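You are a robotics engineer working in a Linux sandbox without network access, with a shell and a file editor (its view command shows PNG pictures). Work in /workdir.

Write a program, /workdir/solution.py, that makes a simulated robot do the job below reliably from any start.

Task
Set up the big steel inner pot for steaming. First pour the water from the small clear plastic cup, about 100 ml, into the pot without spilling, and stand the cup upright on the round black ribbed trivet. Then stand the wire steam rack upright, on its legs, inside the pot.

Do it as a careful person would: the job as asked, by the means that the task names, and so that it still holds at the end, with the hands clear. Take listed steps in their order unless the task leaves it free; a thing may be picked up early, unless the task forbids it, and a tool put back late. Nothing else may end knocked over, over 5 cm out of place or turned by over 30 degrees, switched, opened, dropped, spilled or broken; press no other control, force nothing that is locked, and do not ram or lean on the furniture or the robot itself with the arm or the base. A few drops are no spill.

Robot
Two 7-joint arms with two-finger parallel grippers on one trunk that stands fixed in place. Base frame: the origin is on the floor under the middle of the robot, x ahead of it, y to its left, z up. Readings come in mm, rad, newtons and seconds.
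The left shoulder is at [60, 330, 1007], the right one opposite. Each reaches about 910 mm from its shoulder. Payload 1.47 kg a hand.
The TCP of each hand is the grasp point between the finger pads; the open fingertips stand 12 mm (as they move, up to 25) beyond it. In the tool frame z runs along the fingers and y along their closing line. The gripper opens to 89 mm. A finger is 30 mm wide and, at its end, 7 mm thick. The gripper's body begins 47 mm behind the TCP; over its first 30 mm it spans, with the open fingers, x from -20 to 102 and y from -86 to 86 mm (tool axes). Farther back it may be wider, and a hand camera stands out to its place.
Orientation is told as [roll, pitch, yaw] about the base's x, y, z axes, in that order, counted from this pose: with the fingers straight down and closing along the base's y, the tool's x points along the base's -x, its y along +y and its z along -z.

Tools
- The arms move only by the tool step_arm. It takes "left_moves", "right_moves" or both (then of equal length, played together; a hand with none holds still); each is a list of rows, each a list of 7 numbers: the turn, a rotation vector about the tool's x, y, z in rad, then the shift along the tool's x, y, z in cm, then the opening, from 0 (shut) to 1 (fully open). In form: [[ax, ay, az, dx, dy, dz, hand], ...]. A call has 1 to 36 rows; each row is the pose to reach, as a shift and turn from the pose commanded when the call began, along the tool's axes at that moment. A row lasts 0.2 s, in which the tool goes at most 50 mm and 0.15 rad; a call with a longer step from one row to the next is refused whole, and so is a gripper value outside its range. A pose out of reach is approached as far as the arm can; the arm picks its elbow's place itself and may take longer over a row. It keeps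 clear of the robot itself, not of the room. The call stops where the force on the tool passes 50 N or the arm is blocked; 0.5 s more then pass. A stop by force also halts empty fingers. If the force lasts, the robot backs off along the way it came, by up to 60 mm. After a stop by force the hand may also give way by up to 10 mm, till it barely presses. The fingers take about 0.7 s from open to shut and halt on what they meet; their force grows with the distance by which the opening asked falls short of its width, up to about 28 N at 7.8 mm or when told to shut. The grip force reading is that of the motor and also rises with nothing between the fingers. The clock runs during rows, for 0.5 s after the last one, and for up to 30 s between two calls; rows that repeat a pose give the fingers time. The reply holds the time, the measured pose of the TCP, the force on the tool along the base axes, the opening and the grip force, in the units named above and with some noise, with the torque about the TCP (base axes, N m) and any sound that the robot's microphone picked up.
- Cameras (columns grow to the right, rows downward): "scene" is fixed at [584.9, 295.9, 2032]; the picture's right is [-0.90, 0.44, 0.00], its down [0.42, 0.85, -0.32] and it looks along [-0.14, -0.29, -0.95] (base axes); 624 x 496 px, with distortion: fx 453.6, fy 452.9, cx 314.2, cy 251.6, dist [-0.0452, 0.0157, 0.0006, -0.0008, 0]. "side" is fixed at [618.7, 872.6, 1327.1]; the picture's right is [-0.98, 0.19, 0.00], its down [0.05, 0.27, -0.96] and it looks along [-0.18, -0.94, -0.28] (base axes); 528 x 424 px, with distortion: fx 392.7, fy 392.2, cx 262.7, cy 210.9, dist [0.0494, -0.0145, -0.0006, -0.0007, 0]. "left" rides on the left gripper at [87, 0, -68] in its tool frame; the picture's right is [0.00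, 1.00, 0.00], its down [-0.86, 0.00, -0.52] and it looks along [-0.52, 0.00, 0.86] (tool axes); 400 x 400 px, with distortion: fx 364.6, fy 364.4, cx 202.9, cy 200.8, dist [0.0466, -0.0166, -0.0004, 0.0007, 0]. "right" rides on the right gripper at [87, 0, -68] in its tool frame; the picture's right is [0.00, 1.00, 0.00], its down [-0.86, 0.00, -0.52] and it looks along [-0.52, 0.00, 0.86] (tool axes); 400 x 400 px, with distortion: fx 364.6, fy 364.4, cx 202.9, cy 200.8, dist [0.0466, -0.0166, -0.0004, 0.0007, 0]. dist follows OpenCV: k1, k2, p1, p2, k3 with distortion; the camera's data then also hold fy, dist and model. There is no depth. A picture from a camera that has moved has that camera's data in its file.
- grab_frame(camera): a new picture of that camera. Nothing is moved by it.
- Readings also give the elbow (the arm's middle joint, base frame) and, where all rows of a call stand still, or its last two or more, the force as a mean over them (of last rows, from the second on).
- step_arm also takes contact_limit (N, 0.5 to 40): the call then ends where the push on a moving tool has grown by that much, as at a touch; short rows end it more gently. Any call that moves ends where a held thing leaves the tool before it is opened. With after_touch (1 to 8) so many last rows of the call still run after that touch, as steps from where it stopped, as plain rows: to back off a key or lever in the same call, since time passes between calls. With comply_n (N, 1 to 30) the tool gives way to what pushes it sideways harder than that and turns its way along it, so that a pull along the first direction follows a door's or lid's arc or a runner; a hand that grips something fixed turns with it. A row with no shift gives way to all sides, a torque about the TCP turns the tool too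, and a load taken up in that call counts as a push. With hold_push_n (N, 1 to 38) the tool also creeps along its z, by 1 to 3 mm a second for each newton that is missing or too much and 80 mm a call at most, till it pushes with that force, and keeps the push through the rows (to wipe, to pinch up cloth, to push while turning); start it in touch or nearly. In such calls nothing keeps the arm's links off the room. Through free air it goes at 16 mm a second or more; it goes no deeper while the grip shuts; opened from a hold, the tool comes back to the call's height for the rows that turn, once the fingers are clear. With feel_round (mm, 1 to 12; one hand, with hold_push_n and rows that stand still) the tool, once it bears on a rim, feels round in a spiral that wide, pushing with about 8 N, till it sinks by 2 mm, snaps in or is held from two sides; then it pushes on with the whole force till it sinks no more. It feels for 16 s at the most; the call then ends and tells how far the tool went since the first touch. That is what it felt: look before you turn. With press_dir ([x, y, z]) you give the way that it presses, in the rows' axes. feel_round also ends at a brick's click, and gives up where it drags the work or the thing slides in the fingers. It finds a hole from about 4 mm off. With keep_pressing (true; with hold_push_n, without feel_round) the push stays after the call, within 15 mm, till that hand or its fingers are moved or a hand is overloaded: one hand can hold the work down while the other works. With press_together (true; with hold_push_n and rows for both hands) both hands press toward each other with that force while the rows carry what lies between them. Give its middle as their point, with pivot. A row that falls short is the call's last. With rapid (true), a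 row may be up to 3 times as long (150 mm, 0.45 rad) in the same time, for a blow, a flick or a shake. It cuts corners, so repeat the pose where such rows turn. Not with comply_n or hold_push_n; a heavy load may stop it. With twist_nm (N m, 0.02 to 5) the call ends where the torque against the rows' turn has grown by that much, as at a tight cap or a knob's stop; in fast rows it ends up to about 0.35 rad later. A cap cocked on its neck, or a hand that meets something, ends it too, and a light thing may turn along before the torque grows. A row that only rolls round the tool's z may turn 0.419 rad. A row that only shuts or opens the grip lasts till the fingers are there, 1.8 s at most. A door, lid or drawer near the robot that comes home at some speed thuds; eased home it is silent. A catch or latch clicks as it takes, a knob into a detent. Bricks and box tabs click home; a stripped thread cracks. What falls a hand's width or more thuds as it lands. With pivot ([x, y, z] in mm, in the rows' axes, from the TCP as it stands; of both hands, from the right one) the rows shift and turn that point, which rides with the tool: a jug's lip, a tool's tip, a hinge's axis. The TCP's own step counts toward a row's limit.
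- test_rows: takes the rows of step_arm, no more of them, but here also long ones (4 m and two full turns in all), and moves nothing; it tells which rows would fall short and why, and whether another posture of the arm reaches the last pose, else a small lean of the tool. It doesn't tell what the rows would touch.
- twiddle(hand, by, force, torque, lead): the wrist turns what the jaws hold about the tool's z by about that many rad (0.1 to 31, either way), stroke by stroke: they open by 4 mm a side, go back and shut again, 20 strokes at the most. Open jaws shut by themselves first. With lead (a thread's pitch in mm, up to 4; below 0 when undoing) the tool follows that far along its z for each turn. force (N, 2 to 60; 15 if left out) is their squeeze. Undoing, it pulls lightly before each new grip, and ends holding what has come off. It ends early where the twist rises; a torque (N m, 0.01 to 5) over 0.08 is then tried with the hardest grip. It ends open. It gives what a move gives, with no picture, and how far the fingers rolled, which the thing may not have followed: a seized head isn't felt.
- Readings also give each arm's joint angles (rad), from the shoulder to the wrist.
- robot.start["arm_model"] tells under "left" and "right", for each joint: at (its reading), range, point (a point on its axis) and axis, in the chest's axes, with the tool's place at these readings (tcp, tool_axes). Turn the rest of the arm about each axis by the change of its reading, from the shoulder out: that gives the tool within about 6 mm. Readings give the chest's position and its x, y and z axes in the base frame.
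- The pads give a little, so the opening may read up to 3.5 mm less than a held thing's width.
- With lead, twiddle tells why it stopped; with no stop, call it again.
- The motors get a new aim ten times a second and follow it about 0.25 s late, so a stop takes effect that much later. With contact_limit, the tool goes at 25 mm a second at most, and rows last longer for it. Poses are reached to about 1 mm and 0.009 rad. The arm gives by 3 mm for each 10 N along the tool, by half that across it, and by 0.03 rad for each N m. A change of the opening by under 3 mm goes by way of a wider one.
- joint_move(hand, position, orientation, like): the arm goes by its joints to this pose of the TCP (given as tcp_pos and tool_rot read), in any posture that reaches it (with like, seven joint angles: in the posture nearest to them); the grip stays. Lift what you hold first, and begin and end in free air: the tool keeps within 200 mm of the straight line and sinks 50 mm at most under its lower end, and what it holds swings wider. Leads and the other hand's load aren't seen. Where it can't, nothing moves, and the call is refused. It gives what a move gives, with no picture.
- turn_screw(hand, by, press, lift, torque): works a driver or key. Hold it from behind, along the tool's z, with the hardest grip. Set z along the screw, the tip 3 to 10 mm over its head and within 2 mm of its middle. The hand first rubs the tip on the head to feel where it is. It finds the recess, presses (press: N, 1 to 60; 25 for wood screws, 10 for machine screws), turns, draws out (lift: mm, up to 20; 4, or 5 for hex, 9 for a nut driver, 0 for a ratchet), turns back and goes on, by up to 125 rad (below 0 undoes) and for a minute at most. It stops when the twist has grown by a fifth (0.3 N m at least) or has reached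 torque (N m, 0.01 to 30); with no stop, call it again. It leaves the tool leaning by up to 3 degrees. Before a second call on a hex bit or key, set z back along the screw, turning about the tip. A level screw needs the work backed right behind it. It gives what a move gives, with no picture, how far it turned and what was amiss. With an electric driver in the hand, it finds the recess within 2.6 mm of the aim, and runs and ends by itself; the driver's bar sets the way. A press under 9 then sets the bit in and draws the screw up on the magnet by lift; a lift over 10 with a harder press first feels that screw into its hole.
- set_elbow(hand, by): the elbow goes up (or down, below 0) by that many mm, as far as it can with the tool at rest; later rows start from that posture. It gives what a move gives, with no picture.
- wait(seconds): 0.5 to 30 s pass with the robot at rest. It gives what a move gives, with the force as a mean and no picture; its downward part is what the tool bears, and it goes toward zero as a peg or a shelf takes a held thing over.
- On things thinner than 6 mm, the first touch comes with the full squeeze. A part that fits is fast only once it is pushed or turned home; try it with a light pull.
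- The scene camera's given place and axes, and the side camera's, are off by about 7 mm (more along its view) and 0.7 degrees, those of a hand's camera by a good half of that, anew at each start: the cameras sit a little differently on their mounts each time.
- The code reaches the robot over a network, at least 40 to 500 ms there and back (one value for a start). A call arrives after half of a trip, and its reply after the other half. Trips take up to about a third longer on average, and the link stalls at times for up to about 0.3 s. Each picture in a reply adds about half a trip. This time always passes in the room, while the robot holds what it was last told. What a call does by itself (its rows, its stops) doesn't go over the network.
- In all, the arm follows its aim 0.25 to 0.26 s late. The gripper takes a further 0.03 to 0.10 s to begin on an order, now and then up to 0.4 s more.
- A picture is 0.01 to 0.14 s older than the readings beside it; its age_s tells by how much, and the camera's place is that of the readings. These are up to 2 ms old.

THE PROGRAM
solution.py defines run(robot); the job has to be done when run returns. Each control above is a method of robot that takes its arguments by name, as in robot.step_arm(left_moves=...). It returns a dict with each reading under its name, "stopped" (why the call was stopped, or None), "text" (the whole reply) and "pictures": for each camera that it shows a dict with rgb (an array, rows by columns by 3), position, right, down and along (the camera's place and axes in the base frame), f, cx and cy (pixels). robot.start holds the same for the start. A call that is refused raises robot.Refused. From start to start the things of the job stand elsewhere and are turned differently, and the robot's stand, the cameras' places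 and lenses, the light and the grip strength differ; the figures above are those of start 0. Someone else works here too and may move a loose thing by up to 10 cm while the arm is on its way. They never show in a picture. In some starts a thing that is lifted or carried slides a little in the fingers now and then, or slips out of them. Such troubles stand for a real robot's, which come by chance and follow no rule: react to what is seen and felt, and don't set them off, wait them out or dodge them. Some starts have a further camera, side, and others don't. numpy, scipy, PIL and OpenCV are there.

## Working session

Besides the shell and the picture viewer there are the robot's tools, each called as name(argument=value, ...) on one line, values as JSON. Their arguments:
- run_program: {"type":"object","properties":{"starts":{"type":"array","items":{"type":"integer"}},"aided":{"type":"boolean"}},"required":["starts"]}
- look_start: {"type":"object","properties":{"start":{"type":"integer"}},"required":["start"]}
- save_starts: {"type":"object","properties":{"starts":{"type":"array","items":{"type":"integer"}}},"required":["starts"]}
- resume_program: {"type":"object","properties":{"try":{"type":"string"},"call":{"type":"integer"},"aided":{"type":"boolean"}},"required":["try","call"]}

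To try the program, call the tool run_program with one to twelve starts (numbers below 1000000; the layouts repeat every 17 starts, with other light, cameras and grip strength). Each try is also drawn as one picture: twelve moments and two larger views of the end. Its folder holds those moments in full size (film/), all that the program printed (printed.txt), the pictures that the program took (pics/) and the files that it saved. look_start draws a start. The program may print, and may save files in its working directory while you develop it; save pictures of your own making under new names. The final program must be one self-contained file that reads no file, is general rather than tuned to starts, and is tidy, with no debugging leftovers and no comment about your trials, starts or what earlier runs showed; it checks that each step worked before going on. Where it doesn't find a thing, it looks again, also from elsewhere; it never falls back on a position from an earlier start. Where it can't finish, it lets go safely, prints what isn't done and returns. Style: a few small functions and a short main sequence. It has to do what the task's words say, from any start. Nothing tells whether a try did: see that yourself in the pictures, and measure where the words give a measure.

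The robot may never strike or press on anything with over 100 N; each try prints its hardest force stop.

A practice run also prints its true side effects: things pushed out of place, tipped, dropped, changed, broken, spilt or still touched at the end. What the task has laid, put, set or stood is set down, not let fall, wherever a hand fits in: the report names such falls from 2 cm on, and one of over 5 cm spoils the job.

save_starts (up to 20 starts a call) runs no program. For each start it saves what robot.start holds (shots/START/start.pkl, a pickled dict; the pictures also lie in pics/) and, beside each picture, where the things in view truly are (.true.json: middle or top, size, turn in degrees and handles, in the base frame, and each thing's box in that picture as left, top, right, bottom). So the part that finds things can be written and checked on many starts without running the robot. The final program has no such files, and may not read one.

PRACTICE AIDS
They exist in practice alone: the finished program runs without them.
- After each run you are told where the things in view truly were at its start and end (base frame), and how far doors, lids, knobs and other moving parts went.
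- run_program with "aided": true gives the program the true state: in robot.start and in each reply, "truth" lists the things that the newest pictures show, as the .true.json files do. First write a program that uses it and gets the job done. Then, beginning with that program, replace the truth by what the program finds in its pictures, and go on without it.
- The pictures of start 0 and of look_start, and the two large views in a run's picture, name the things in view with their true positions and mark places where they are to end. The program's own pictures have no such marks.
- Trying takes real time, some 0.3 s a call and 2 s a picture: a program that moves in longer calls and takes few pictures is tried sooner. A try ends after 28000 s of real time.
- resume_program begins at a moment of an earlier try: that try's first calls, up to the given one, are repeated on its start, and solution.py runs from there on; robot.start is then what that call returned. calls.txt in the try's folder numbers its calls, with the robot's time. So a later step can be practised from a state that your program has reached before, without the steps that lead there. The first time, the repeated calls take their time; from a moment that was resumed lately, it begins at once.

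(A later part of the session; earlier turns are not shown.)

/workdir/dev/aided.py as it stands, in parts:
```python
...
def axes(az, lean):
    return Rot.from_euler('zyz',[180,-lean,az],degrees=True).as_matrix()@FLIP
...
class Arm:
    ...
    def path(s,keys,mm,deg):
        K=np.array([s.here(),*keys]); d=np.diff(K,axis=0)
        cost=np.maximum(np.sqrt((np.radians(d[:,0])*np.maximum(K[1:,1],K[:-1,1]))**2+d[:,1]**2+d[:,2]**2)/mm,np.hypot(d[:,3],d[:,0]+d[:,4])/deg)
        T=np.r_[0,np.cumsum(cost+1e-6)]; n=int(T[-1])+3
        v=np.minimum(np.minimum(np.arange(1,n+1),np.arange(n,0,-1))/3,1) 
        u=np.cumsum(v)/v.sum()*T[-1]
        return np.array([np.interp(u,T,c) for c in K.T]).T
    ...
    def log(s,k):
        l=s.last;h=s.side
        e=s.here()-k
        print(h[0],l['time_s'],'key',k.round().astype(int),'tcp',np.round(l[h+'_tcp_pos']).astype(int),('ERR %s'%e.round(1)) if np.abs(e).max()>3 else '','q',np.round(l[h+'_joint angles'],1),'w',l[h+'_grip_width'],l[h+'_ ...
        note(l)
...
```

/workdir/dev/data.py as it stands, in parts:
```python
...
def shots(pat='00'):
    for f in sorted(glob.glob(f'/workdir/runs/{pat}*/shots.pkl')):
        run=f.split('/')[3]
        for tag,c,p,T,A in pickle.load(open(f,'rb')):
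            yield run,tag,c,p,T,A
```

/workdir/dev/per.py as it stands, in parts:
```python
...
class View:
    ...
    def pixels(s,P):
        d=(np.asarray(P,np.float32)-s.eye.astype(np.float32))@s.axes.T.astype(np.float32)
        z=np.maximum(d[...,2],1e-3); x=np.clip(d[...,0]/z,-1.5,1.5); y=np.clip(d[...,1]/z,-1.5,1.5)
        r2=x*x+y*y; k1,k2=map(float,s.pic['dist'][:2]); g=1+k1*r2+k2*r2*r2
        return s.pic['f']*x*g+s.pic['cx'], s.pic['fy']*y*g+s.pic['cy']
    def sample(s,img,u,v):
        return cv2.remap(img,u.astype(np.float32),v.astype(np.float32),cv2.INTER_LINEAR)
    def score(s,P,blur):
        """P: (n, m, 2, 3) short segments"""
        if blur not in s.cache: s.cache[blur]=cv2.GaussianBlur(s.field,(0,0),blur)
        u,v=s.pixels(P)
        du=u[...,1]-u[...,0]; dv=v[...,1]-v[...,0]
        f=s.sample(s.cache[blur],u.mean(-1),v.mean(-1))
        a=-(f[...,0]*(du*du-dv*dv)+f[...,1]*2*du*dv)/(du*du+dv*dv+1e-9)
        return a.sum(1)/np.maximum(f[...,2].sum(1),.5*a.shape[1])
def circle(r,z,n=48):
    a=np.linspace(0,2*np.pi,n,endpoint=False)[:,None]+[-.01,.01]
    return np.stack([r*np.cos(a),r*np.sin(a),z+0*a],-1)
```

```bash
cd /workdir; cat > dev/scene_t.py <<'E'
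import sys,time,json; sys.path.insert(0,'dev')
from per import *; from data import *
from scipy.ndimage import maximum_filter
M={'inner pot':np.concatenate([circle(80,916),circle(107,1075,24),circle(120,1073,24)]),
   'trivet':circle(89.5,925),'rice cup':np.concatenate([circle(35.5,970,24),circle(32.8,948,24)]),'steam rack':circle(85.5,958,64)}
items=[]
for run,tag,c,p,T,A in shots('00'):
    if tag=='parked': items.append((run,p,T))
for run,p,T in items:
    V=View(p,2.); X,Y=np.mgrid[-200:900:4.,-800:1000:4.]
    G=np.stack([X,Y,0*X],-1); ok=np.minimum(np.hypot(X-60,Y-330),np.hypot(X-60,Y+330))<850
    u,v=V.pixels(G+[0,0,930]); ok&=(u>0)&(v>0)&(u<624)&(v<496)
    g=G[ok].astype(np.float32); o=[]
    for n,m in M.items():
        t=time.time(); m=m.astype(np.float32)
        sc=np.concatenate([V.score(m+g[i:i+4000,None,None],1.) for i in range(0,len(g),4000)])
        S=np.zeros(X.shape); S[ok]=sc
        pk=np.argwhere((S==maximum_filter(S,15))&(S>.1)); pk=pk[np.argsort(-S[tuple(pk.T)])]
        d=np.array([np.hypot(*(G[i,j,:2]-T[n]['centre'][:2])) for i,j in pk]); r=int(np.argmax(d<35)); f=int(np.argmax(d>=35))
        o.append('%s r%d %.2f/%.2f e%2.0f'%(n[-4:],r,S[tuple(pk[r])],S[tuple(pk[f])],d[r])+(str(G[tuple(pk[f])][:2].astype(int)) if r else ''))
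    print(run[4:],' | '.join(o),'%.1fs'%(time.time()-t))
E
python3 dev/scene_t.py
```

```text
start0  pot r0 0.81/0.50 e13 | ivet r0 0.95/0.75 e17 |  cup r0 0.76/0.53 e17 | rack r13 0.31/0.92 e17[656 276] 1.1s
start1  pot r0 0.86/0.60 e 3 | ivet r0 0.95/0.79 e 2 |  cup r0 0.82/0.57 e 4 | rack r7 0.37/0.86 e10[660 232] 0.8s
start16  pot r0 0.80/0.61 e 6 | ivet r0 0.95/0.76 e10 |  cup r0 0.68/0.56 e14 | rack r10 0.37/0.92 e16[740 212] 1.1s
start2  pot r0 0.78/0.60 e14 | ivet r0 0.85/0.70 e15 |  cup r0 0.67/0.62 e14 | rack r7 0.43/0.83 e16[308 684] 0.9s
start3  pot r0 0.65/0.59 e22 | ivet r0 0.89/0.75 e24 |  cup r1 0.59/0.62 e26[ 608 -472] | rack r3 0.45/0.88 e20[576 180] 1.1s
start7  pot r0 0.83/0.60 e19 | ivet r0 0.95/0.82 e17 |  cup r0 0.67/0.61 e14 | rack r8 0.43/0.92 e18[440 116] 1.0s
start8  pot r0 0.68/0.56 e21 | ivet r0 0.95/0.70 e26 |  cup r0 0.67/0.52 e29 | rack r3 0.46/0.94 e19[356 700] 0.9s
start10  pot r0 0.70/0.52 e 4 | ivet r0 0.92/0.77 e 2 |  cup r0 0.65/0.61 e 4 | rack r6 0.42/0.89 e 5[644 252] 0.9s
start11  pot r0 0.74/0.53 e 6 | ivet r0 0.92/0.82 e 5 |  cup r0 0.69/0.55 e 5 | rack r11 0.37/0.85 e15[716 228] 0.9s
start12  pot r0 0.71/0.59 e18 | ivet r0 0.92/0.84 e16 |  cup r0 0.73/0.55 e13 | rack r13 0.36/0.86 e12[676 160] 0.8s
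start13  pot r0 0.69/0.61 e 3 | ivet r0 0.88/0.78 e 8 |  cup r0 0.61/0.59 e 6 | rack r10 0.40/0.82 e 9[668 232] 1.0s
start14  pot r0 0.64/0.57 e10 | ivet r0 0.92/0.81 e10 |  cup r0 0.71/0.57 e 9 | rack r5 0.48/0.88 e11[668 220] 0.7s
start15  pot r0 0.77/0.54 e19 | ivet r0 0.95/0.90 e16 |  cup r0 0.66/0.60 e14 | rack r10 0.39/0.91 e18[632 220] 1.2s
start17  pot r0 0.76/0.60 e13 | ivet r0 0.92/0.83 e15 |  cup r0 0.76/0.59 e13 | rack r10 0.40/0.88 e12[680 288] 0.9s
start18  pot r0 0.79/0.57 e19 | ivet r0 0.95/0.87 e22 |  cup r0 0.72/0.59 e20 | rack r7 0.38/0.92 e20[680 216] 0.9s
start4  pot r0 0.83/0.55 e17 | ivet r0 0.96/0.89 e18 |  cup r0 0.78/0.57 e15 | rack r5 0.43/0.90 e16[656 220] 0.9s
start5  pot r0 0.64/0.40 e 5 | ivet r0 0.93/0.73 e10 |  cup r0 0.61/0.61 e10 | rack r6 0.42/0.90 e 7[628 184] 0.9s
start6  pot r0 0.66/0.53 e 9 | ivet r0 0.94/0.74 e11 |  cup r0 0.65/0.57 e11 | rack r3 0.52/0.92 e10[616 180] 0.8s
start9  pot r0 0.84/0.56 e22 | ivet r0 0.95/0.83 e17 |  cup r0 0.79/0.56 e17 | rack r6 0.42/0.95 e25[628 176] 0.9s
```

```bash
cd /workdir; cat > dev/scene_t.py <<'E'
import sys,time,json; sys.path.insert(0,'dev')
from per import *; from data import *
from scipy.ndimage import maximum_filter
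def wires(ys,r,z,n=8):
    return np.array([[[x-1,y,z],[x+1,y,z]] for y in ys for x in np.linspace(-.85,.85,n)*np.sqrt(r*r-y*y)])
def turn(m,a):
    c,s=np.cos(np.radians(a)),np.sin(np.radians(a)); return m@np.array([[c,s,0],[-s,c,0],[0,0,1]])
M={'inner pot':np.concatenate([circle(80,916),circle(107,1075,24),circle(120,1073,24)]),
   'trivet':circle(89.5,925),'rice cup':np.concatenate([circle(35.5,970,24),circle(32.8,948,24)]),'steam rack':circle(85.5,958,64)}
RK=np.concatenate([circle(85.5,958),wires([-64,-32,0,32,64],85.5,958,12)])
IO={'inner pot':(circle(50,916),circle(97,1075)),'trivet':(circle(85,927),circle(104,915)),'rice cup':(circle(27,945),circle(52,940)),'steam rack':(circle(50,930),circle(110,930))}
items=[]
for run,tag,c,p,T,A in shots('00'):
    if tag=='parked': items.append((run,p,T))
F={n:[] for n in M}
for run,p,T in items:
    V=View(p,2.); X,Y=np.mgrid[-200:900:4.,-800:1000:4.]
    G=np.stack([X,Y,0*X],-1); ok=np.minimum(np.hypot(X-60,Y-330),np.hypot(X-60,Y+330))<850
    u,v=V.pixels(G+[0,0,930]); ok&=(u>0)&(v>0)&(u<624)&(v<496)
    g=G[ok].astype(np.float32); o=[]
    for n,m in M.items():
        t=time.time(); m=m.astype(np.float32)
        sc=np.concatenate([V.score(m+g[i:i+4000,None,None],1.) for i in range(0,len(g),4000)])
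        S=np.zeros(X.shape); S[ok]=sc
        pk=np.argwhere((S==maximum_filter(S,15))&(S>.1)); pk=pk[np.argsort(-S[tuple(pk.T)])][:30]
        for i,j in pk:
            c=G[i,j]; d=np.hypot(*(c[:2]-T[n]['centre'][:2])); s=S[i,j]
            if n=='steam rack':
                gg=np.mgrid[-4:5:2,-4:5:2,0:1].reshape(3,-1).T+c
                s=max(V.score(turn(RK,a)+gg[:,None,None],1.).max() for a in range(0,180,3))
            a,b=[np.median(V.sample(V.rgb,*V.pixels(q[:,:1]+c))[:,0],0)+5 for q in IO[n]]
            F[n].append((d<35,s,np.log(a.sum()/b.sum()),np.log(a[2]/a[0]*b[0]/b[2]),np.log(b[2]/b[0]),b.mean(),c[0],c[1]))
import matplotlib
E
sed -i '$d' dev/scene_t.py; cat >> dev/scene_t.py <<'E'
np.set_printoptions(precision=2,suppress=True,linewidth=150)
for n,f in F.items():
    f=np.array(f,float); t=f[f[:,0]==1]; o=f[f[:,0]==0]
    print(n,len(t),'true min',t.min(0)[1:6],'max',t.max(0)[1:6])
    lo=t.min(0)-[0,0,.25,.06,0,0,0,0]; hi=t.max(0)+[0,0,.25,.06,0,0,0,0]
    o=o[(o[:,2]>lo[2])&(o[:,2]<hi[2])&(o[:,3]>lo[3])&(o[:,3]<hi[3])]
    print(o[np.argsort(-o[:,1])][:6,1:])
E
python3 dev/scene_t.py
```

```text
inner pot 19 true min [ 0.64  0.72 -0.05 -0.24 56.44] max [  0.86   1.25   0.23  -0.05 126.18]
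[[   0.54    0.63   -0.02   -0.16   66.81  820.   -340.  ]
 [   0.53    1.3     0.05   -0.24   34.93  676.   -388.  ]
 [   0.31    0.48    0.06   -0.14  143.88   56.   -300.  ]
 [   0.31    0.96   -0.07   -0.21   50.17  568.    576.  ]
 [   0.3     0.65    0.28   -0.47   79.11  776.   -660.  ]
 [   0.19    0.52   -0.01   -0.22  121.46  804.    128.  ]]
trivet 19 true min [  0.85  -0.94   0.11  -0.38 131.34] max [  0.96  -0.76   0.25  -0.21 211.65]
[[   0.43   -0.65    0.3    -0.3   142.05  152.   -348.  ]
 [   0.43   -0.66    0.29   -0.38  131.12  184.    288.  ]
 [   0.4    -0.57    0.29   -0.29  120.89  144.    332.  ]
 [   0.34   -0.55    0.13   -0.37  143.85  176.   -276.  ]
 [   0.33   -0.66    0.31   -0.33  138.6   136.    316.  ]
 [   0.32   -0.74    0.31   -0.32  145.8   148.    288.  ]]
rice cup 19 true min [  0.59  -0.35   0.03  -0.42 160.07] max [  0.82   0.04   0.21  -0.19 242.32]
[[   0.62    0.12    0.25   -0.31  172.01  796.    196.  ]
 [   0.62    0.11    0.24   -0.26  151.52  608.   -472.  ]
 [   0.61    0.1     0.24   -0.32  226.9   448.   -556.  ]
 [   0.61    0.1     0.24   -0.41  168.88  628.   -504.  ]
 [   0.6     0.12    0.22   -0.28  180.37  648.   -452.  ]
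 [   0.59    0.11    0.23   -0.3   179.77  668.   -472.  ]]
steam rack 19 true min [  0.29  -0.08  -0.02  -0.42 149.08] max [  0.65  -0.03   0.02  -0.25 231.29]
[[   0.58   -0.16    0.01   -0.36   96.2   300.    728.  ]
 [   0.53   -0.31    0.03   -0.33  128.76  808.   -640.  ]
 [   0.51   -0.28    0.02   -0.3   157.35  764.   -676.  ]
 [   0.48   -0.27   -0.05   -0.28  196.82  796.   -628.  ]
 [   0.47   -0.3     0.06   -0.31  143.1   796.   -580.  ]
 [   0.46   -0.28   -0.07   -0.24  109.3   716.   -420.  ]]
```

```bash
cd /workdir; cat > dev/see.py <<'E'
from dataclasses import dataclass

import cv2
import numpy as np
from scipy.ndimage import maximum_filter
from scipy.spatial.transform import Rotation
from scipy.stats import qmc

COUNTER = 910.0


def circle(radius, height, count=48):
    """Short pieces of a level circle, each as its two ends."""
    turn = np.linspace(0, 2 * np.pi, count, endpoint=False)[:, None] + [-0.01, 0.01]
    return np.stack([radius * np.cos(turn), radius * np.sin(turn), height + 0 * turn], -1)


def chords(offsets, radius, count=14):
    """Short pieces of the parallel chords of a circle."""
    return np.array([[[x - 1, y, 0], [x + 1, y, 0]] for y in offsets
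                     for x in np.linspace(-0.9, 0.9, count) * np.sqrt(radius ** 2 - y ** 2)])


@dataclass(eq=False)
class Thing:
    name: str
    height: float
    rings: np.ndarray
    patch: np.ndarray
    border: np.ndarray
    tone: tuple
    wires: np.ndarray = None


POT = Thing("inner pot", 165, np.vstack([circle(80, -159), circle(107, 0, 24), circle(120, -2, 24)]),
            circle(50, -159), circle(97, 0), ((0.5, 1.6), (-0.1, 0.3)))
TRIVET = Thing("trivet", 18, circle(89.5, -3), circle(85, 0), circle(104, -12), ((-1.4, -0.6), (0.0, 0.35)))
CUP = Thing("rice cup", 60, np.vstack([circle(35.5, 0), circle(32.8, -22, 32)]),
            circle(27, -25), circle(52, -30), ((-0.45, 0.0), (0.03, 0.22)))
RACK = Thing("steam rack", 48, circle(85.5, 0, 64), circle(50, -28), circle(110, -28), ((-0.1, 0.0), (-0.03, 0.03)),
             chords([-64, -32, 0, 32, 64], 85.5))
TRIALS = np.vstack([np.zeros(6), qmc.Halton(6, scramble=False).random(600) * 2 - 1])


class View:
    def __init__(self, picture):
        self.picture = picture
        self.axes = np.float32([picture["right"], picture["down"], picture["along"]])
        self.rgb = np.float32(picture["rgb"])
        image = cv2.GaussianBlur(np.log(self.rgb + 30), (0, 0), 0.7)
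        slope = cv2.Sobel(image, -1, 1, 0) + 1j * cv2.Sobel(image, -1, 0, 1)
        power = (abs(slope) ** 2).sum(2)
        edges = (slope ** 2).sum(2) / (power + 4 * np.quantile(power, 0.4) + 1e-6)
        self.edges = np.float32(np.dstack([edges.real, edges.imag, np.ones_like(power)]))

    def pixels(self, points):
        lens = self.picture
        ray = np.float32(points - lens["position"]) @ self.axes.T
        x, y = (np.clip(ray[..., i] / np.maximum(ray[..., 2], 1e-3), -1.5, 1.5) for i in (0, 1))
        r2 = x * x + y * y
        bend = 1 + float(lens["dist"][0]) * r2 + float(lens["dist"][1]) * r2 * r2
        return np.float32(lens["f"] * x * bend + lens["cx"]), np.float32(lens["fy"] * y * bend + lens["cy"])

    def match(self, outlines, blur):
        u, v = self.pixels(outlines)
        du, dv = u[..., 1] - u[..., 0], v[..., 1] - v[..., 0]
        found = cv2.remap(cv2.GaussianBlur(self.edges, (0, 0), blur), u[..., 0] + du / 2, v[..., 0] + dv / 2, cv2.INTER_LINEAR)
        along = (found[..., 0] * (dv * dv - du * du) - found[..., 1] * 2 * du * dv) / (du * du + dv * dv + 1e-9)
        return along.sum(1) / np.maximum(found[..., 2].sum(1), 0.5 * along.shape[1])

    def fit(self, outline, pose, spread, rounds=5, shrink=0.45):
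        for i, blur in enumerate(np.geomspace(2.5, 1, rounds)):
            poses = pose + TRIALS * spread * shrink ** i
            turns = Rotation.from_euler("xyz", poses[:, 3:], degrees=True).as_matrix()
            scores = self.match(outline @ turns.transpose(0, 2, 1)[:, None] + poses[:, None, None, :3], blur)
            pose = poses[scores.argmax()]
        return scores.max(), pose

    def odd_colour(self, thing, top):
        patch, border = (np.log(5 + np.median(cv2.remap(self.rgb, *self.pixels(ring + top), cv2.INTER_LINEAR), (0, 1)))
                         for ring in (thing.patch, thing.border))
        ratio = patch - border
        tone = np.array([ratio.mean(), ratio[2] - ratio[0]])
        return abs(tone - np.clip(tone, *np.transpose(thing.tone))) @ [2, 4]

    def search(self, thing, near, span, wide=False):
        size = np.linalg.norm(near - self.picture["position"]) / self.picture["f"]
        step = np.clip(2 * size, 2, 4.5)
        line = np.arange(-span, span, step)
        grid = np.stack(np.meshgrid(line, line, [0]), -1)[:, :, 0] + near
        scores = np.array([self.match(thing.rings + row[:, None, None], max(1, 0.6 * step / size)) for row in grid])
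        peaks = (scores == maximum_filter(scores, 9)) & (scores > 0.05)
        tops, scores = grid[peaks], scores[peaks]
        odd = np.array([self.odd_colour(thing, top) if wide else 0 for top in tops])
        outline = thing.rings if thing.wires is None else np.vstack([thing.rings, thing.wires])
        out = []
        for i in np.argsort(odd - scores)[:5]:
            score, pose = self.fit(outline, np.r_[tops[i], 0, 0, 0], [step, step, 0, 0, 0, 0 if thing.wires is None else 90])
            out.append((score - odd[i], pose))
        return sorted(out, key=lambda x: -x[0])
E
cat > dev/hand_t.py <<'E'
import sys,time; sys.path.insert(0,'dev')
from see import *; from data import *
tags={'cup1':CUP,'cup2':CUP,'cup3':CUP,'cup4':CUP,'pour0':POT,'pour1':POT,'triv0':TRIVET,'triv1':TRIVET,'rack1':RACK,'rack2':RACK,'rack3':RACK,'rack4':RACK,'pot0':POT,'pot1':POT,'pot4':POT}
res={t:[] for t in tags}; rng=np.random.default_rng(0)
for run,tag,c,p,T,A in shots('00'):
    if c not in A or tag not in tags: continue
    th=tags[tag]; t=T[th.name]; true=np.array([*t['centre'][:2],COUNTER+th.height]); t0=time.time()
    out=View(p).search(th,true+[*rng.uniform(-20,20,2),0],130)
    d=[np.linalg.norm(q[:2]-true[:2]) for s,q in out]
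    good=[(s,q) for (s,q),e in zip(out,d) if e<15]; bad=[s for (s,q),e in zip(out,d) if e>=15]
    R=A[c][0][1]; yv=R[:,1]; xv=np.cross(yv,[0,0,-1.])
    if not good or (bad and bad[0]>good[0][0]): print('  wrong',run,tag,good[:1],bad[:1])
    if good:
        s,q=good[0]; e=q[:3]-true
        res[tag].append((s,bad[0] if bad else 0,e@xv,e@yv,(q[5]-t['yaw']+90)%180-90 if th is RACK else 0,time.time()-t0))
np.set_printoptions(precision=2,suppress=True,linewidth=170)
for t,r in res.items():
    r=np.array(r); print(t,len(r),'score min %.2f med %.2f false max %.2f'%(r[:,0].min(),np.median(r[:,0]),r[:,1].max()),'mean',r[:,2:5].mean(0),'sd',r[:,2:5].std(0),'max',abs(r[:,2:5]).max(0),'%.1fs'%r[:,5].mean())
E
python3 dev/hand_t.py
```

```text
  wrong 003_start0 rack4 [] [np.float64(0.2064450979232788)]
  wrong 004_start1 triv1 [(np.float64(0.2793826460838318), array([672.81219313, 237.44120225, 928.        ,   0.        ,
         0.        ,   0.        ]))] [np.float64(0.5456569790840149)]
  wrong 004_start16 triv1 [(np.float64(0.36311158537864685), array([736.45717879, 228.00174127, 928.        ,   0.        ,
         0.        ,   0.        ]))] [np.float64(0.5809242725372314)]
  wrong 004_start2 pour1 [(np.float64(0.3644818365573883), array([ 478.05378912,  510.26070538, 1075.        ,    0.        ,
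          0.        ,    0.        ]))] [np.float64(0.5074125528335571)]
  wrong 004_start3 pour1 [(np.float64(0.336514413356781), array([ 601.03933414,  -33.16114063, 1075.        ,    0.        ,
          0.        ,    0.        ]))] [np.float64(0.3937292695045471)]
  wrong 004_start3 triv1 [(np.float64(0.39379748702049255), array([584.95781576, 212.74428373, 928.        ,   0.        ,
         0.        ,   0.        ]))] [np.float64(0.5264318585395813)]
  wrong 004_start3 rack4 [] [np.float64(0.14179734885692596)]
  wrong 004_start7 triv1 [(np.float64(0.6524984836578369), array([465.75122228, 125.09246706, 928.        ,   0.        ,
         0.        ,   0.        ]))] [np.float64(0.8837095499038696)]
  wrong 004_start8 triv1 [(np.float64(0.5422229766845703), array([350.02013973, 723.13179067, 928.        ,   0.        ,
         0.        ,   0.        ]))] [np.float64(0.7731934189796448)]
  wrong 005_start12 triv1 [(np.float64(0.64519864320755), array([665.59065666, 157.74134744, 928.        ,   0.        ,
         0.        ,   0.        ]))] [np.float64(0.721486508846283)]
  wrong 005_start12 rack4 [] [np.float64(0.1478239893913269)]
  wrong 005_start13 triv1 [(np.float64(0.3808339536190033), array([674.56743028, 241.21977884, 928.        ,   0.        ,
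         0.        ,   0.        ]))] [np.float64(0.9031568765640259)]
  wrong 005_start13 rack4 [] [np.float64(0.15653857588768005)]
  wrong 005_start14 triv1 [(np.float64(0.4243272840976715), array([668.03640209, 215.1371503 , 928.        ,   0.        ,
         0.        ,   0.        ]))] [np.float64(0.6865394711494446)]
  wrong 005_start15 triv1 [(np.float64(0.34439098834991455), array([649.1076695 , 225.43252769, 928.        ,   0.        ,
         0.        ,   0.        ]))] [np.float64(0.5819092988967896)]
  wrong 005_start15 rack4 [] [np.float64(0.15902064740657806)]
  wrong 005_start17 triv1 [] [np.float64(0.33946728706359863)]
  wrong 005_start17 rack4 [] [np.float64(0.1502932608127594)]
  wrong 005_start18 triv1 [(np.float64(0.32530587911605835), array([673.89520402, 243.36362405, 928.        ,   0.        ,
         0.        ,   0.        ]))] [np.float64(0.6934435963630676)]
  wrong 005_start4 pour1 [(np.float64(0.45782941579818726), array([ 600.409694 ,  -23.5357287, 1075.       ,    0.       ,
          0.       ,    0.       ]))] [np.float64(0.4686073064804077)]
  wrong 005_start4 rack4 [] [np.float64(0.15346702933311462)]
  wrong 005_start5 triv1 [(np.float64(0.6241159439086914), array([616.34655102, 190.82369002, 928.        ,   0.        ,
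         0.        ,   0.        ]))] [np.float64(0.7312937378883362)]
  wrong 005_start6 triv1 [(np.float64(0.39592644572257996), array([609.35433851, 184.52186232, 928.        ,   0.        ,
         0.        ,   0.        ]))] [np.float64(0.6682084202766418)]
  wrong 005_start6 rack4 [] [np.float64(0.1492544412612915)]
cup1 19 score min 0.81 med 0.85 false max 0.50 mean [-0.72 -1.09  0.  ] sd [3.35 3.37 0.  ] max [7.64 6.63 0.  ] 0.5s
cup2 19 score min 0.71 med 0.84 false max 0.44 mean [-1.05 -0.62  0.  ] sd [2.86 2.73 0.  ] max [6.31 5.34 0.  ] 0.6s
cup3 19 score min 0.54 med 0.79 false max 0.38 mean [-0.99 -0.41  0.  ] sd [3.03 2.94 0.  ] max [6.18 6.67 0.  ] 0.7s
cup4 19 score min 0.44 med 0.64 false max 0.30 mean [-1.14 -0.07  0.  ] sd [3.48 2.51 0.  ] max [7.54 5.46 0.  ] 0.8s
pour0 19 score min 0.49 med 0.65 false max 0.42 mean [-0.76 -0.8   0.  ] sd [3.4 3.4 0. ] max [6.7  5.97 0.  ] 0.7s
pour1 19 score min 0.34 med 0.50 false max 0.51 mean [ 0.09 -0.57  0.  ] sd [3.27 3.08 0.  ] max [5.7 5.6 0. ] 0.7s
triv0 19 score min 0.55 med 0.76 false max 0.35 mean [ 0.09 -1.59  0.  ] sd [3.25 3.56 0.  ] max [6.44 8.8  0.  ] 0.4s
triv1 18 score min 0.28 med 0.41 false max 0.90 mean [-1.07 -1.5   0.  ] sd [4.11 2.89 0.  ] max [12.41  7.15  0.  ] 0.5s
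rack1 19 score min 0.32 med 0.50 false max 0.31 mean [-0.1   0.34 -0.9 ] sd [2.71 3.03 1.63] max [6.49 6.21 3.19] 0.7s
rack2 19 score min 0.30 med 0.60 false max 0.27 mean [-1.18  0.44 -0.41] sd [3.06 3.31 1.07] max [8.52 6.62 3.9 ] 0.7s
rack3 20 score min 0.38 med 0.57 false max 0.43 mean [ 1.72  0.6  -0.13] sd [3.02 2.72 0.77] max [9.82 6.96 1.74] 0.8s
rack4 11 score min 0.38 med 0.45 false max 0.16 mean [-1.23  0.93 -0.32] sd [1.38 3.21 0.93] max [3.9  7.35 1.85] 0.9s
pot0 19 score min 0.44 med 0.57 false max 0.31 mean [-0.12 -0.47  0.  ] sd [2.51 3.3  0.  ] max [5.36 7.31 0.  ] 0.6s
pot1 19 score min 0.38 med 0.57 false max 0.37 mean [0.63 0.71 0.  ] sd [2.61 2.62 0.  ] max [4.55 6.82 0.  ] 0.7s
pot4 19 score min 0.53 med 0.64 false max 0.42 mean [0.06 0.07 0.  ] sd [2.57 3.26 0.  ] max [5.1  6.38 0.  ] 0.6s
```

save_starts(starts=[20,21,22,23,24,25,26,27,28,29,30,31,32,33,34,35,36,37,38,39])

```text
shots/20: start.pkl, pics/000_scene.true.json, pics/000_right.true.json, pics/000_left.true.json, pics/000_side.true.json
shots/21: start.pkl, pics/000_scene.true.json, pics/000_right.true.json, pics/000_left.true.json, pics/000_side.true.json
shots/22: start.pkl, pics/000_scene.true.json, pics/000_right.true.json, pics/000_left.true.json, pics/000_side.true.json
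shots/23: start.pkl, pics/000_scene.true.json, pics/000_right.true.json, pics/000_left.true.json, pics/000_side.true.json
shots/24: start.pkl, pics/000_scene.true.json, pics/000_right.true.json, pics/000_left.true.json, pics/000_side.true.json
shots/25: start.pkl, pics/000_scene.true.json, pics/000_right.true.json, pics/000_left.true.json, pics/000_side.true.json
shots/26: start.pkl, pics/000_scene.true.json, pics/000_right.true.json, pics/000_left.true.json, pics/000_side.true.json
shots/27: start.pkl, pics/000_scene.true.json, pics/000_right.true.json, pics/000_left.true.json, pics/000_side.true.json
shots/28: start.pkl, pics/000_scene.true.json, pics/000_right.true.json, pics/000_left.true.json, pics/000_side.true.json
shots/29: start.pkl, pics/000_scene.true.json, pics/000_right.true.json, pics/000_left.true.json, pics/000_side.true.json
shots/30: start.pkl, pics/000_scene.true.json, pics/000_right.true.json, pics/000_left.true.json, pics/000_side.true.json
shots/31: start.pkl, pics/000_scene.true.json, pics/000_right.true.json, pics/000_left.true.json, pics/000_side.true.json
shots/32: start.pkl, pics/000_scene.true.json, pics/000_right.true.json, pics/000_left.true.json, pics/000_side.true.json
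shots/33: start.pkl, pics/000_scene.true.json, pics/000_right.true.json, pics/000_left.true.json, pics/000_side.true.json
shots/34: start.pkl, pics/000_scene.true.json, pics/000_right.true.json, pics/000_left.true.json, pics/000_side.true.json
shots/35: start.pkl, pics/000_scene.true.json, pics/000_right.true.json, pics/000_left.true.json, pics/000_side.true.json
shots/36: start.pkl, pics/000_scene.true.json, pics/000_right.true.json, pics/000_left.true.json, pics/000_side.true.json
shots/37: start.pkl, pics/000_scene.true.json, pics/000_right.true.json, pics/000_left.true.json, pics/000_side.true.json
shots/38: start.pkl, pics/000_scene.true.json, pics/000_right.true.json, pics/000_left.true.json, pics/000_side.true.json
shots/39: start.pkl, pics/000_scene.true.json, pics/000_right.true.json, pics/000_left.true.json, pics/000_side.true.json
```

```bash
cd /workdir; ls; ls dev runs; cat dev/aided.py
```

```text
dev
ov.py
pics
runs
shots
solution.py
start0
dev:
aided.py
base.py
data.py
hand_t.py
inhand.py
per.py
radii.py
scene_t.py
see.py
sheet.py
vis.py

runs:
002_start0
003_start0
004_start1
004_start16
004_start2
004_start3
004_start7
004_start8
005_start10
005_start11
005_start12
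005_start13
005_start14
005_start15
005_start17
005_start18
005_start4
005_start5
005_start6
005_start9
import numpy as np, cv2, pickle
from scipy.spatial.transform import Rotation as Rot
FLIP=np.diag([-1.,1,-1])
def wrap(a): return (a+180)%360-180
def heading(a): return np.array([np.cos(np.radians(a)),np.sin(np.radians(a)),0.])
def axes(az, lean):
    return Rot.from_euler('zyz',[180,-lean,az],degrees=True).as_matrix()@FLIP
def reach(z,lean):
    s,c=np.sin(np.radians(lean)),np.cos(np.radians(lean))
    return np.sqrt(max(640**2-(z+247*c-76*s-1007)**2,0))+247*s+76*c
class Arm:
    def __init__(s,robot,side):
        s.r=robot; s.side=side; s.last=robot.start; s.grip=1.
        s.sh=np.array(robot.start['arm_model'][side]['point'][0])+robot.start['chest position']
    def pose(s):
        return np.array(s.last[s.side+'_tcp_pos'],float), Rot.from_euler('xyz',s.last[s.side+'_tool_rot']).as_matrix()@FLIP
    def polar(s,p):
        d=np.asarray(p)[:2]-s.sh[:2]; return np.degrees(np.arctan2(d[1],d[0])),np.hypot(*d)
    def key(s,p,lean,twist=0.): return np.array([*s.polar(p),p[2],lean,twist])
    def here(s):
        p,R=s.pose(); az=np.degrees(np.arctan2(R[0,1],-R[1,1]))
        return s.key(p,np.degrees(np.arctan2(R[2,0],-R[2,2])),wrap(az-s.polar(p)[0]))
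    def frame(s,k):
        p=s.sh+k[1]*heading(k[0]); p[2]=k[2]
        return p,axes(k[0]+k[4],k[3])
    def rows(s,keys):
        p0,R0=s.pose()
        return [[float(v) for v in (*Rot.from_matrix(R0.T@R).as_rotvec(),*(R0.T@(p-p0)/10),s.grip)] for p,R in map(s.frame,keys)]
    def path(s,keys,mm,deg):
        K=np.array([s.here(),*keys]); d=np.diff(K,axis=0)
        cost=np.maximum(np.sqrt((np.radians(d[:,0])*np.maximum(K[1:,1],K[:-1,1]))**2+d[:,1]**2+d[:,2]**2)/mm,np.hypot(d[:,3],d[:,0]+d[:,4])/deg)
        T=np.r_[0,np.cumsum(cost+1e-6)]; n=int(T[-1])+3
        v=np.minimum(np.minimum(np.arange(1,n+1),np.arange(n,0,-1))/3,1) 
        u=np.cumsum(v)/v.sum()*T[-1]
        return np.array([np.interp(u,T,c) for c in K.T]).T
    def go(s,*keys,mm=40,deg=7,**kw):
        P=s.path(keys,mm,deg)
        for i in range(0,len(P),36):
            s.last=s.r.step_arm(**{s.side+'_moves':s.rows(P[i:i+36])},**kw)
            if s.last['stopped']: print('STOP',s.last['stopped'][:90]); break
            for k in s.last:
                if 'reach' in k or 'sound' in k or 'heard' in k: print('   ',k,s.last[k])
        s.log(P[-1]); return s.last
    def log(s,k):
        l=s.last;h=s.side
        e=s.here()-k
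        print(h[0],l['time_s'],'key',k.round().astype(int),'tcp',np.round(l[h+'_tcp_pos']).astype(int),('ERR %s'%e.round(1)) if np.abs(e).max()>3 else '','q',np.round(l[h+'_joint angles'],1),'w',l[h+'_grip_width'],l[h+'_gripper_force'])
        note(l)
    def set(s,g):
        s.grip=g; k=s.here(); s.last=s.r.step_arm(**{s.side+'_moves':[[0,0,0,0,0,0,g]]}); s.log(k)
    def weigh(s,t=2):
        s.last=s.r.wait(seconds=t); print('   mean',s.last[s.side+'_mean force'],s.last[s.side+'_ft_torque'])
T={}
def note(r):
    for t in r.get('truth',[]):
        if 'centre' in t and t['name'] in('rice cup','inner pot','trivet','steam rack'):
            o=T.get(t['name'])
            if o and (np.abs(np.subtract(o['centre'],t['centre'])).max()>1 or o['tilt']!=t['tilt']): print('      >',t['name'],t['centre'],t['yaw'],t['tilt'])
            T[t['name']]=t
SHOTS=[]
def shot(robot,tag,*cams):
    print('  #',tag)
    for c in cams:
        r=robot.grab_frame(camera=c); note(r)
        SHOTS.append((tag,c,r['pictures'][c],dict(T),{h:(a.pose(),a.last[h+'_grip_width']) for h,a in ARMS.items()}))
ARMS={}
def at(name,z): return np.array([*T[name]['centre'][:2],z])
def run(robot):
    try: main(robot)
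    finally: pickle.dump(SHOTS,open('shots.pkl','wb')); print(' '*3000)
def hover(robot,a,name,tag,mk):
    for i in range(5):
        was=at(name,0); a.go(mk()); shot(robot,tag,a.side); a.last=robot.wait(seconds=1); note(a.last)
        if np.abs(at(name,0)-was).max()<2: return mk()
def park(a): a.go(np.array([np.sign(a.sh[1])*75,280,1300,0,0]))
def main(robot):
    note(robot.start)
    arms=[Arm(robot,'left'),Arm(robot,'right')]; ARMS.update({a.side:a for a in arms})
    for a in arms: park(a)
    shot(robot,'parked','scene')
    a=min(arms,key=lambda a:max(a.polar(at('rice cup',0))[1]+60,a.polar(at('trivet',0))[1],a.polar(at('inner pot',0))[1]-60))
    G=8
    k=a.key(at('rice cup',1200),25); k[1]=max(k[1]-30,280); a.go(k); shot(robot,'cup1',a.side)
    k=a.key(at('rice cup',1050),20); a.go(k); shot(robot,'cup2',a.side)
    hover(robot,a,'rice cup','cup3',lambda:a.key(at('rice cup',1010),G))
    k=a.key(at('rice cup',948),G); a.go(k,contact_limit=4); shot(robot,'cup4',a.side)
    a.weigh()
    a.set(0); shot(robot,'cup5',a.side)
    k[2]+=25; a.go(k,mm=10); a.weigh(); shot(robot,'cup6',a.side)
    k[2]=1160; a.go(k,mm=20); shot(robot,'cup7',a.side,'scene')
    k=a.key(at('inner pot',1160),G); k[1]=min(k[1]-40,reach(1160,G)); a.go(k,mm=20,deg=4); shot(robot,'pour0',a.side,'scene')
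    def pk(t):
        b,r=a.polar(at('inner pot',0))
        s,c=np.sin(np.radians(t)),np.cos(np.radians(t))
        z=1075+np.interp(t,[0,15,35,60,80,100],[70,65,50,55,80,115])
        return np.array([b,min(r+np.interp(t,[30,95],[35,5]),reach(z,t+G)),z,t+G,0])
    a.go(pk(15),mm=20,deg=4); hover(robot,a,'inner pot','pour1',lambda:pk(15)); shot(robot,'pour1','scene')
    a.go(*[pk(t) for t in range(20,61,5)],mm=20,deg=2); shot(robot,'pour2',a.side)
    a.go(*[pk(t) for t in range(65,101,5)],mm=20,deg=2); a.weigh(); shot(robot,'pour3',a.side)
    a.go(*[pk(t) for t in range(95,14,-10)],k); a.weigh(); shot(robot,'pour4',a.side,'scene')
    k=a.key(at('trivet',1160),G); k[1]=min(k[1],reach(1160,G)); a.go(k); shot(robot,'triv0',a.side,'scene')
    hover(robot,a,'trivet','triv1',lambda:a.key(at('trivet',1000),G))
    k=a.key(at('trivet',945),G); a.go(k,mm=3,contact_limit=2)
    a.set(1); k[2]=1020; a.go(k); shot(robot,'triv2',a.side)
    k[2]=1200; k[1]-=100; k[3]=40; a.go(k); shot(robot,'triv3',a.side); park(a); shot(robot,'parked2','scene')
    a=min(arms,key=lambda a:max(a.polar(at('steam rack',0))[1]+60,a.polar(at('inner pot',0))[1]))
    G=15
    k=a.key(at('steam rack',1200),25); k[1]=max(k[1]-30,280); a.go(k); shot(robot,'rack1',a.side)
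    a.set(82/89)
    def rk(z,lean):
        k=a.key(at('steam rack',z),lean); k[4]=(T['steam rack']['yaw']-k[0]+90)%180-90; return k
    a.go(rk(1100,G)); shot(robot,'rack2',a.side)
    hover(robot,a,'steam rack','rack3',lambda:rk(1005,G))
    k=rk(958,G); a.go(k,contact_limit=4); shot(robot,'rack4',a.side)
    a.weigh(); a.set(0); shot(robot,'rack5',a.side)
    k[2]+=25; a.go(k,mm=10); a.weigh(); shot(robot,'rack6',a.side)
    k[2]=1200; a.go(k,mm=25)
    k=a.key(at('inner pot',1260),45); k[1]=min(k[1]-20,reach(1260,45)); a.go(k,mm=25,deg=5); shot(robot,'pot0',a.side,'scene')
    def ik(z):
        b,r=a.polar(at('inner pot',0))
        lean=G
        while reach(z,lean)<r and lean<50: lean+=1
        return np.array([b,r,z,lean,0])
    a.go(ik(1180),mm=25,deg=5); hover(robot,a,'inner pot','pot1',lambda:ik(1180)); shot(robot,'pot1','scene')
    a.go(*[ik(z) for z in range(1160,945,-10)],mm=5,contact_limit=3); shot(robot,'pot2',a.side)
    a.set(82/89)
    a.go(*[ik(z) for z in range(980,1181,20)],mm=20); shot(robot,'pot3',a.side)
    a.go(k); shot(robot,'pot4',a.side); park(a); shot(robot,'end','scene')
```

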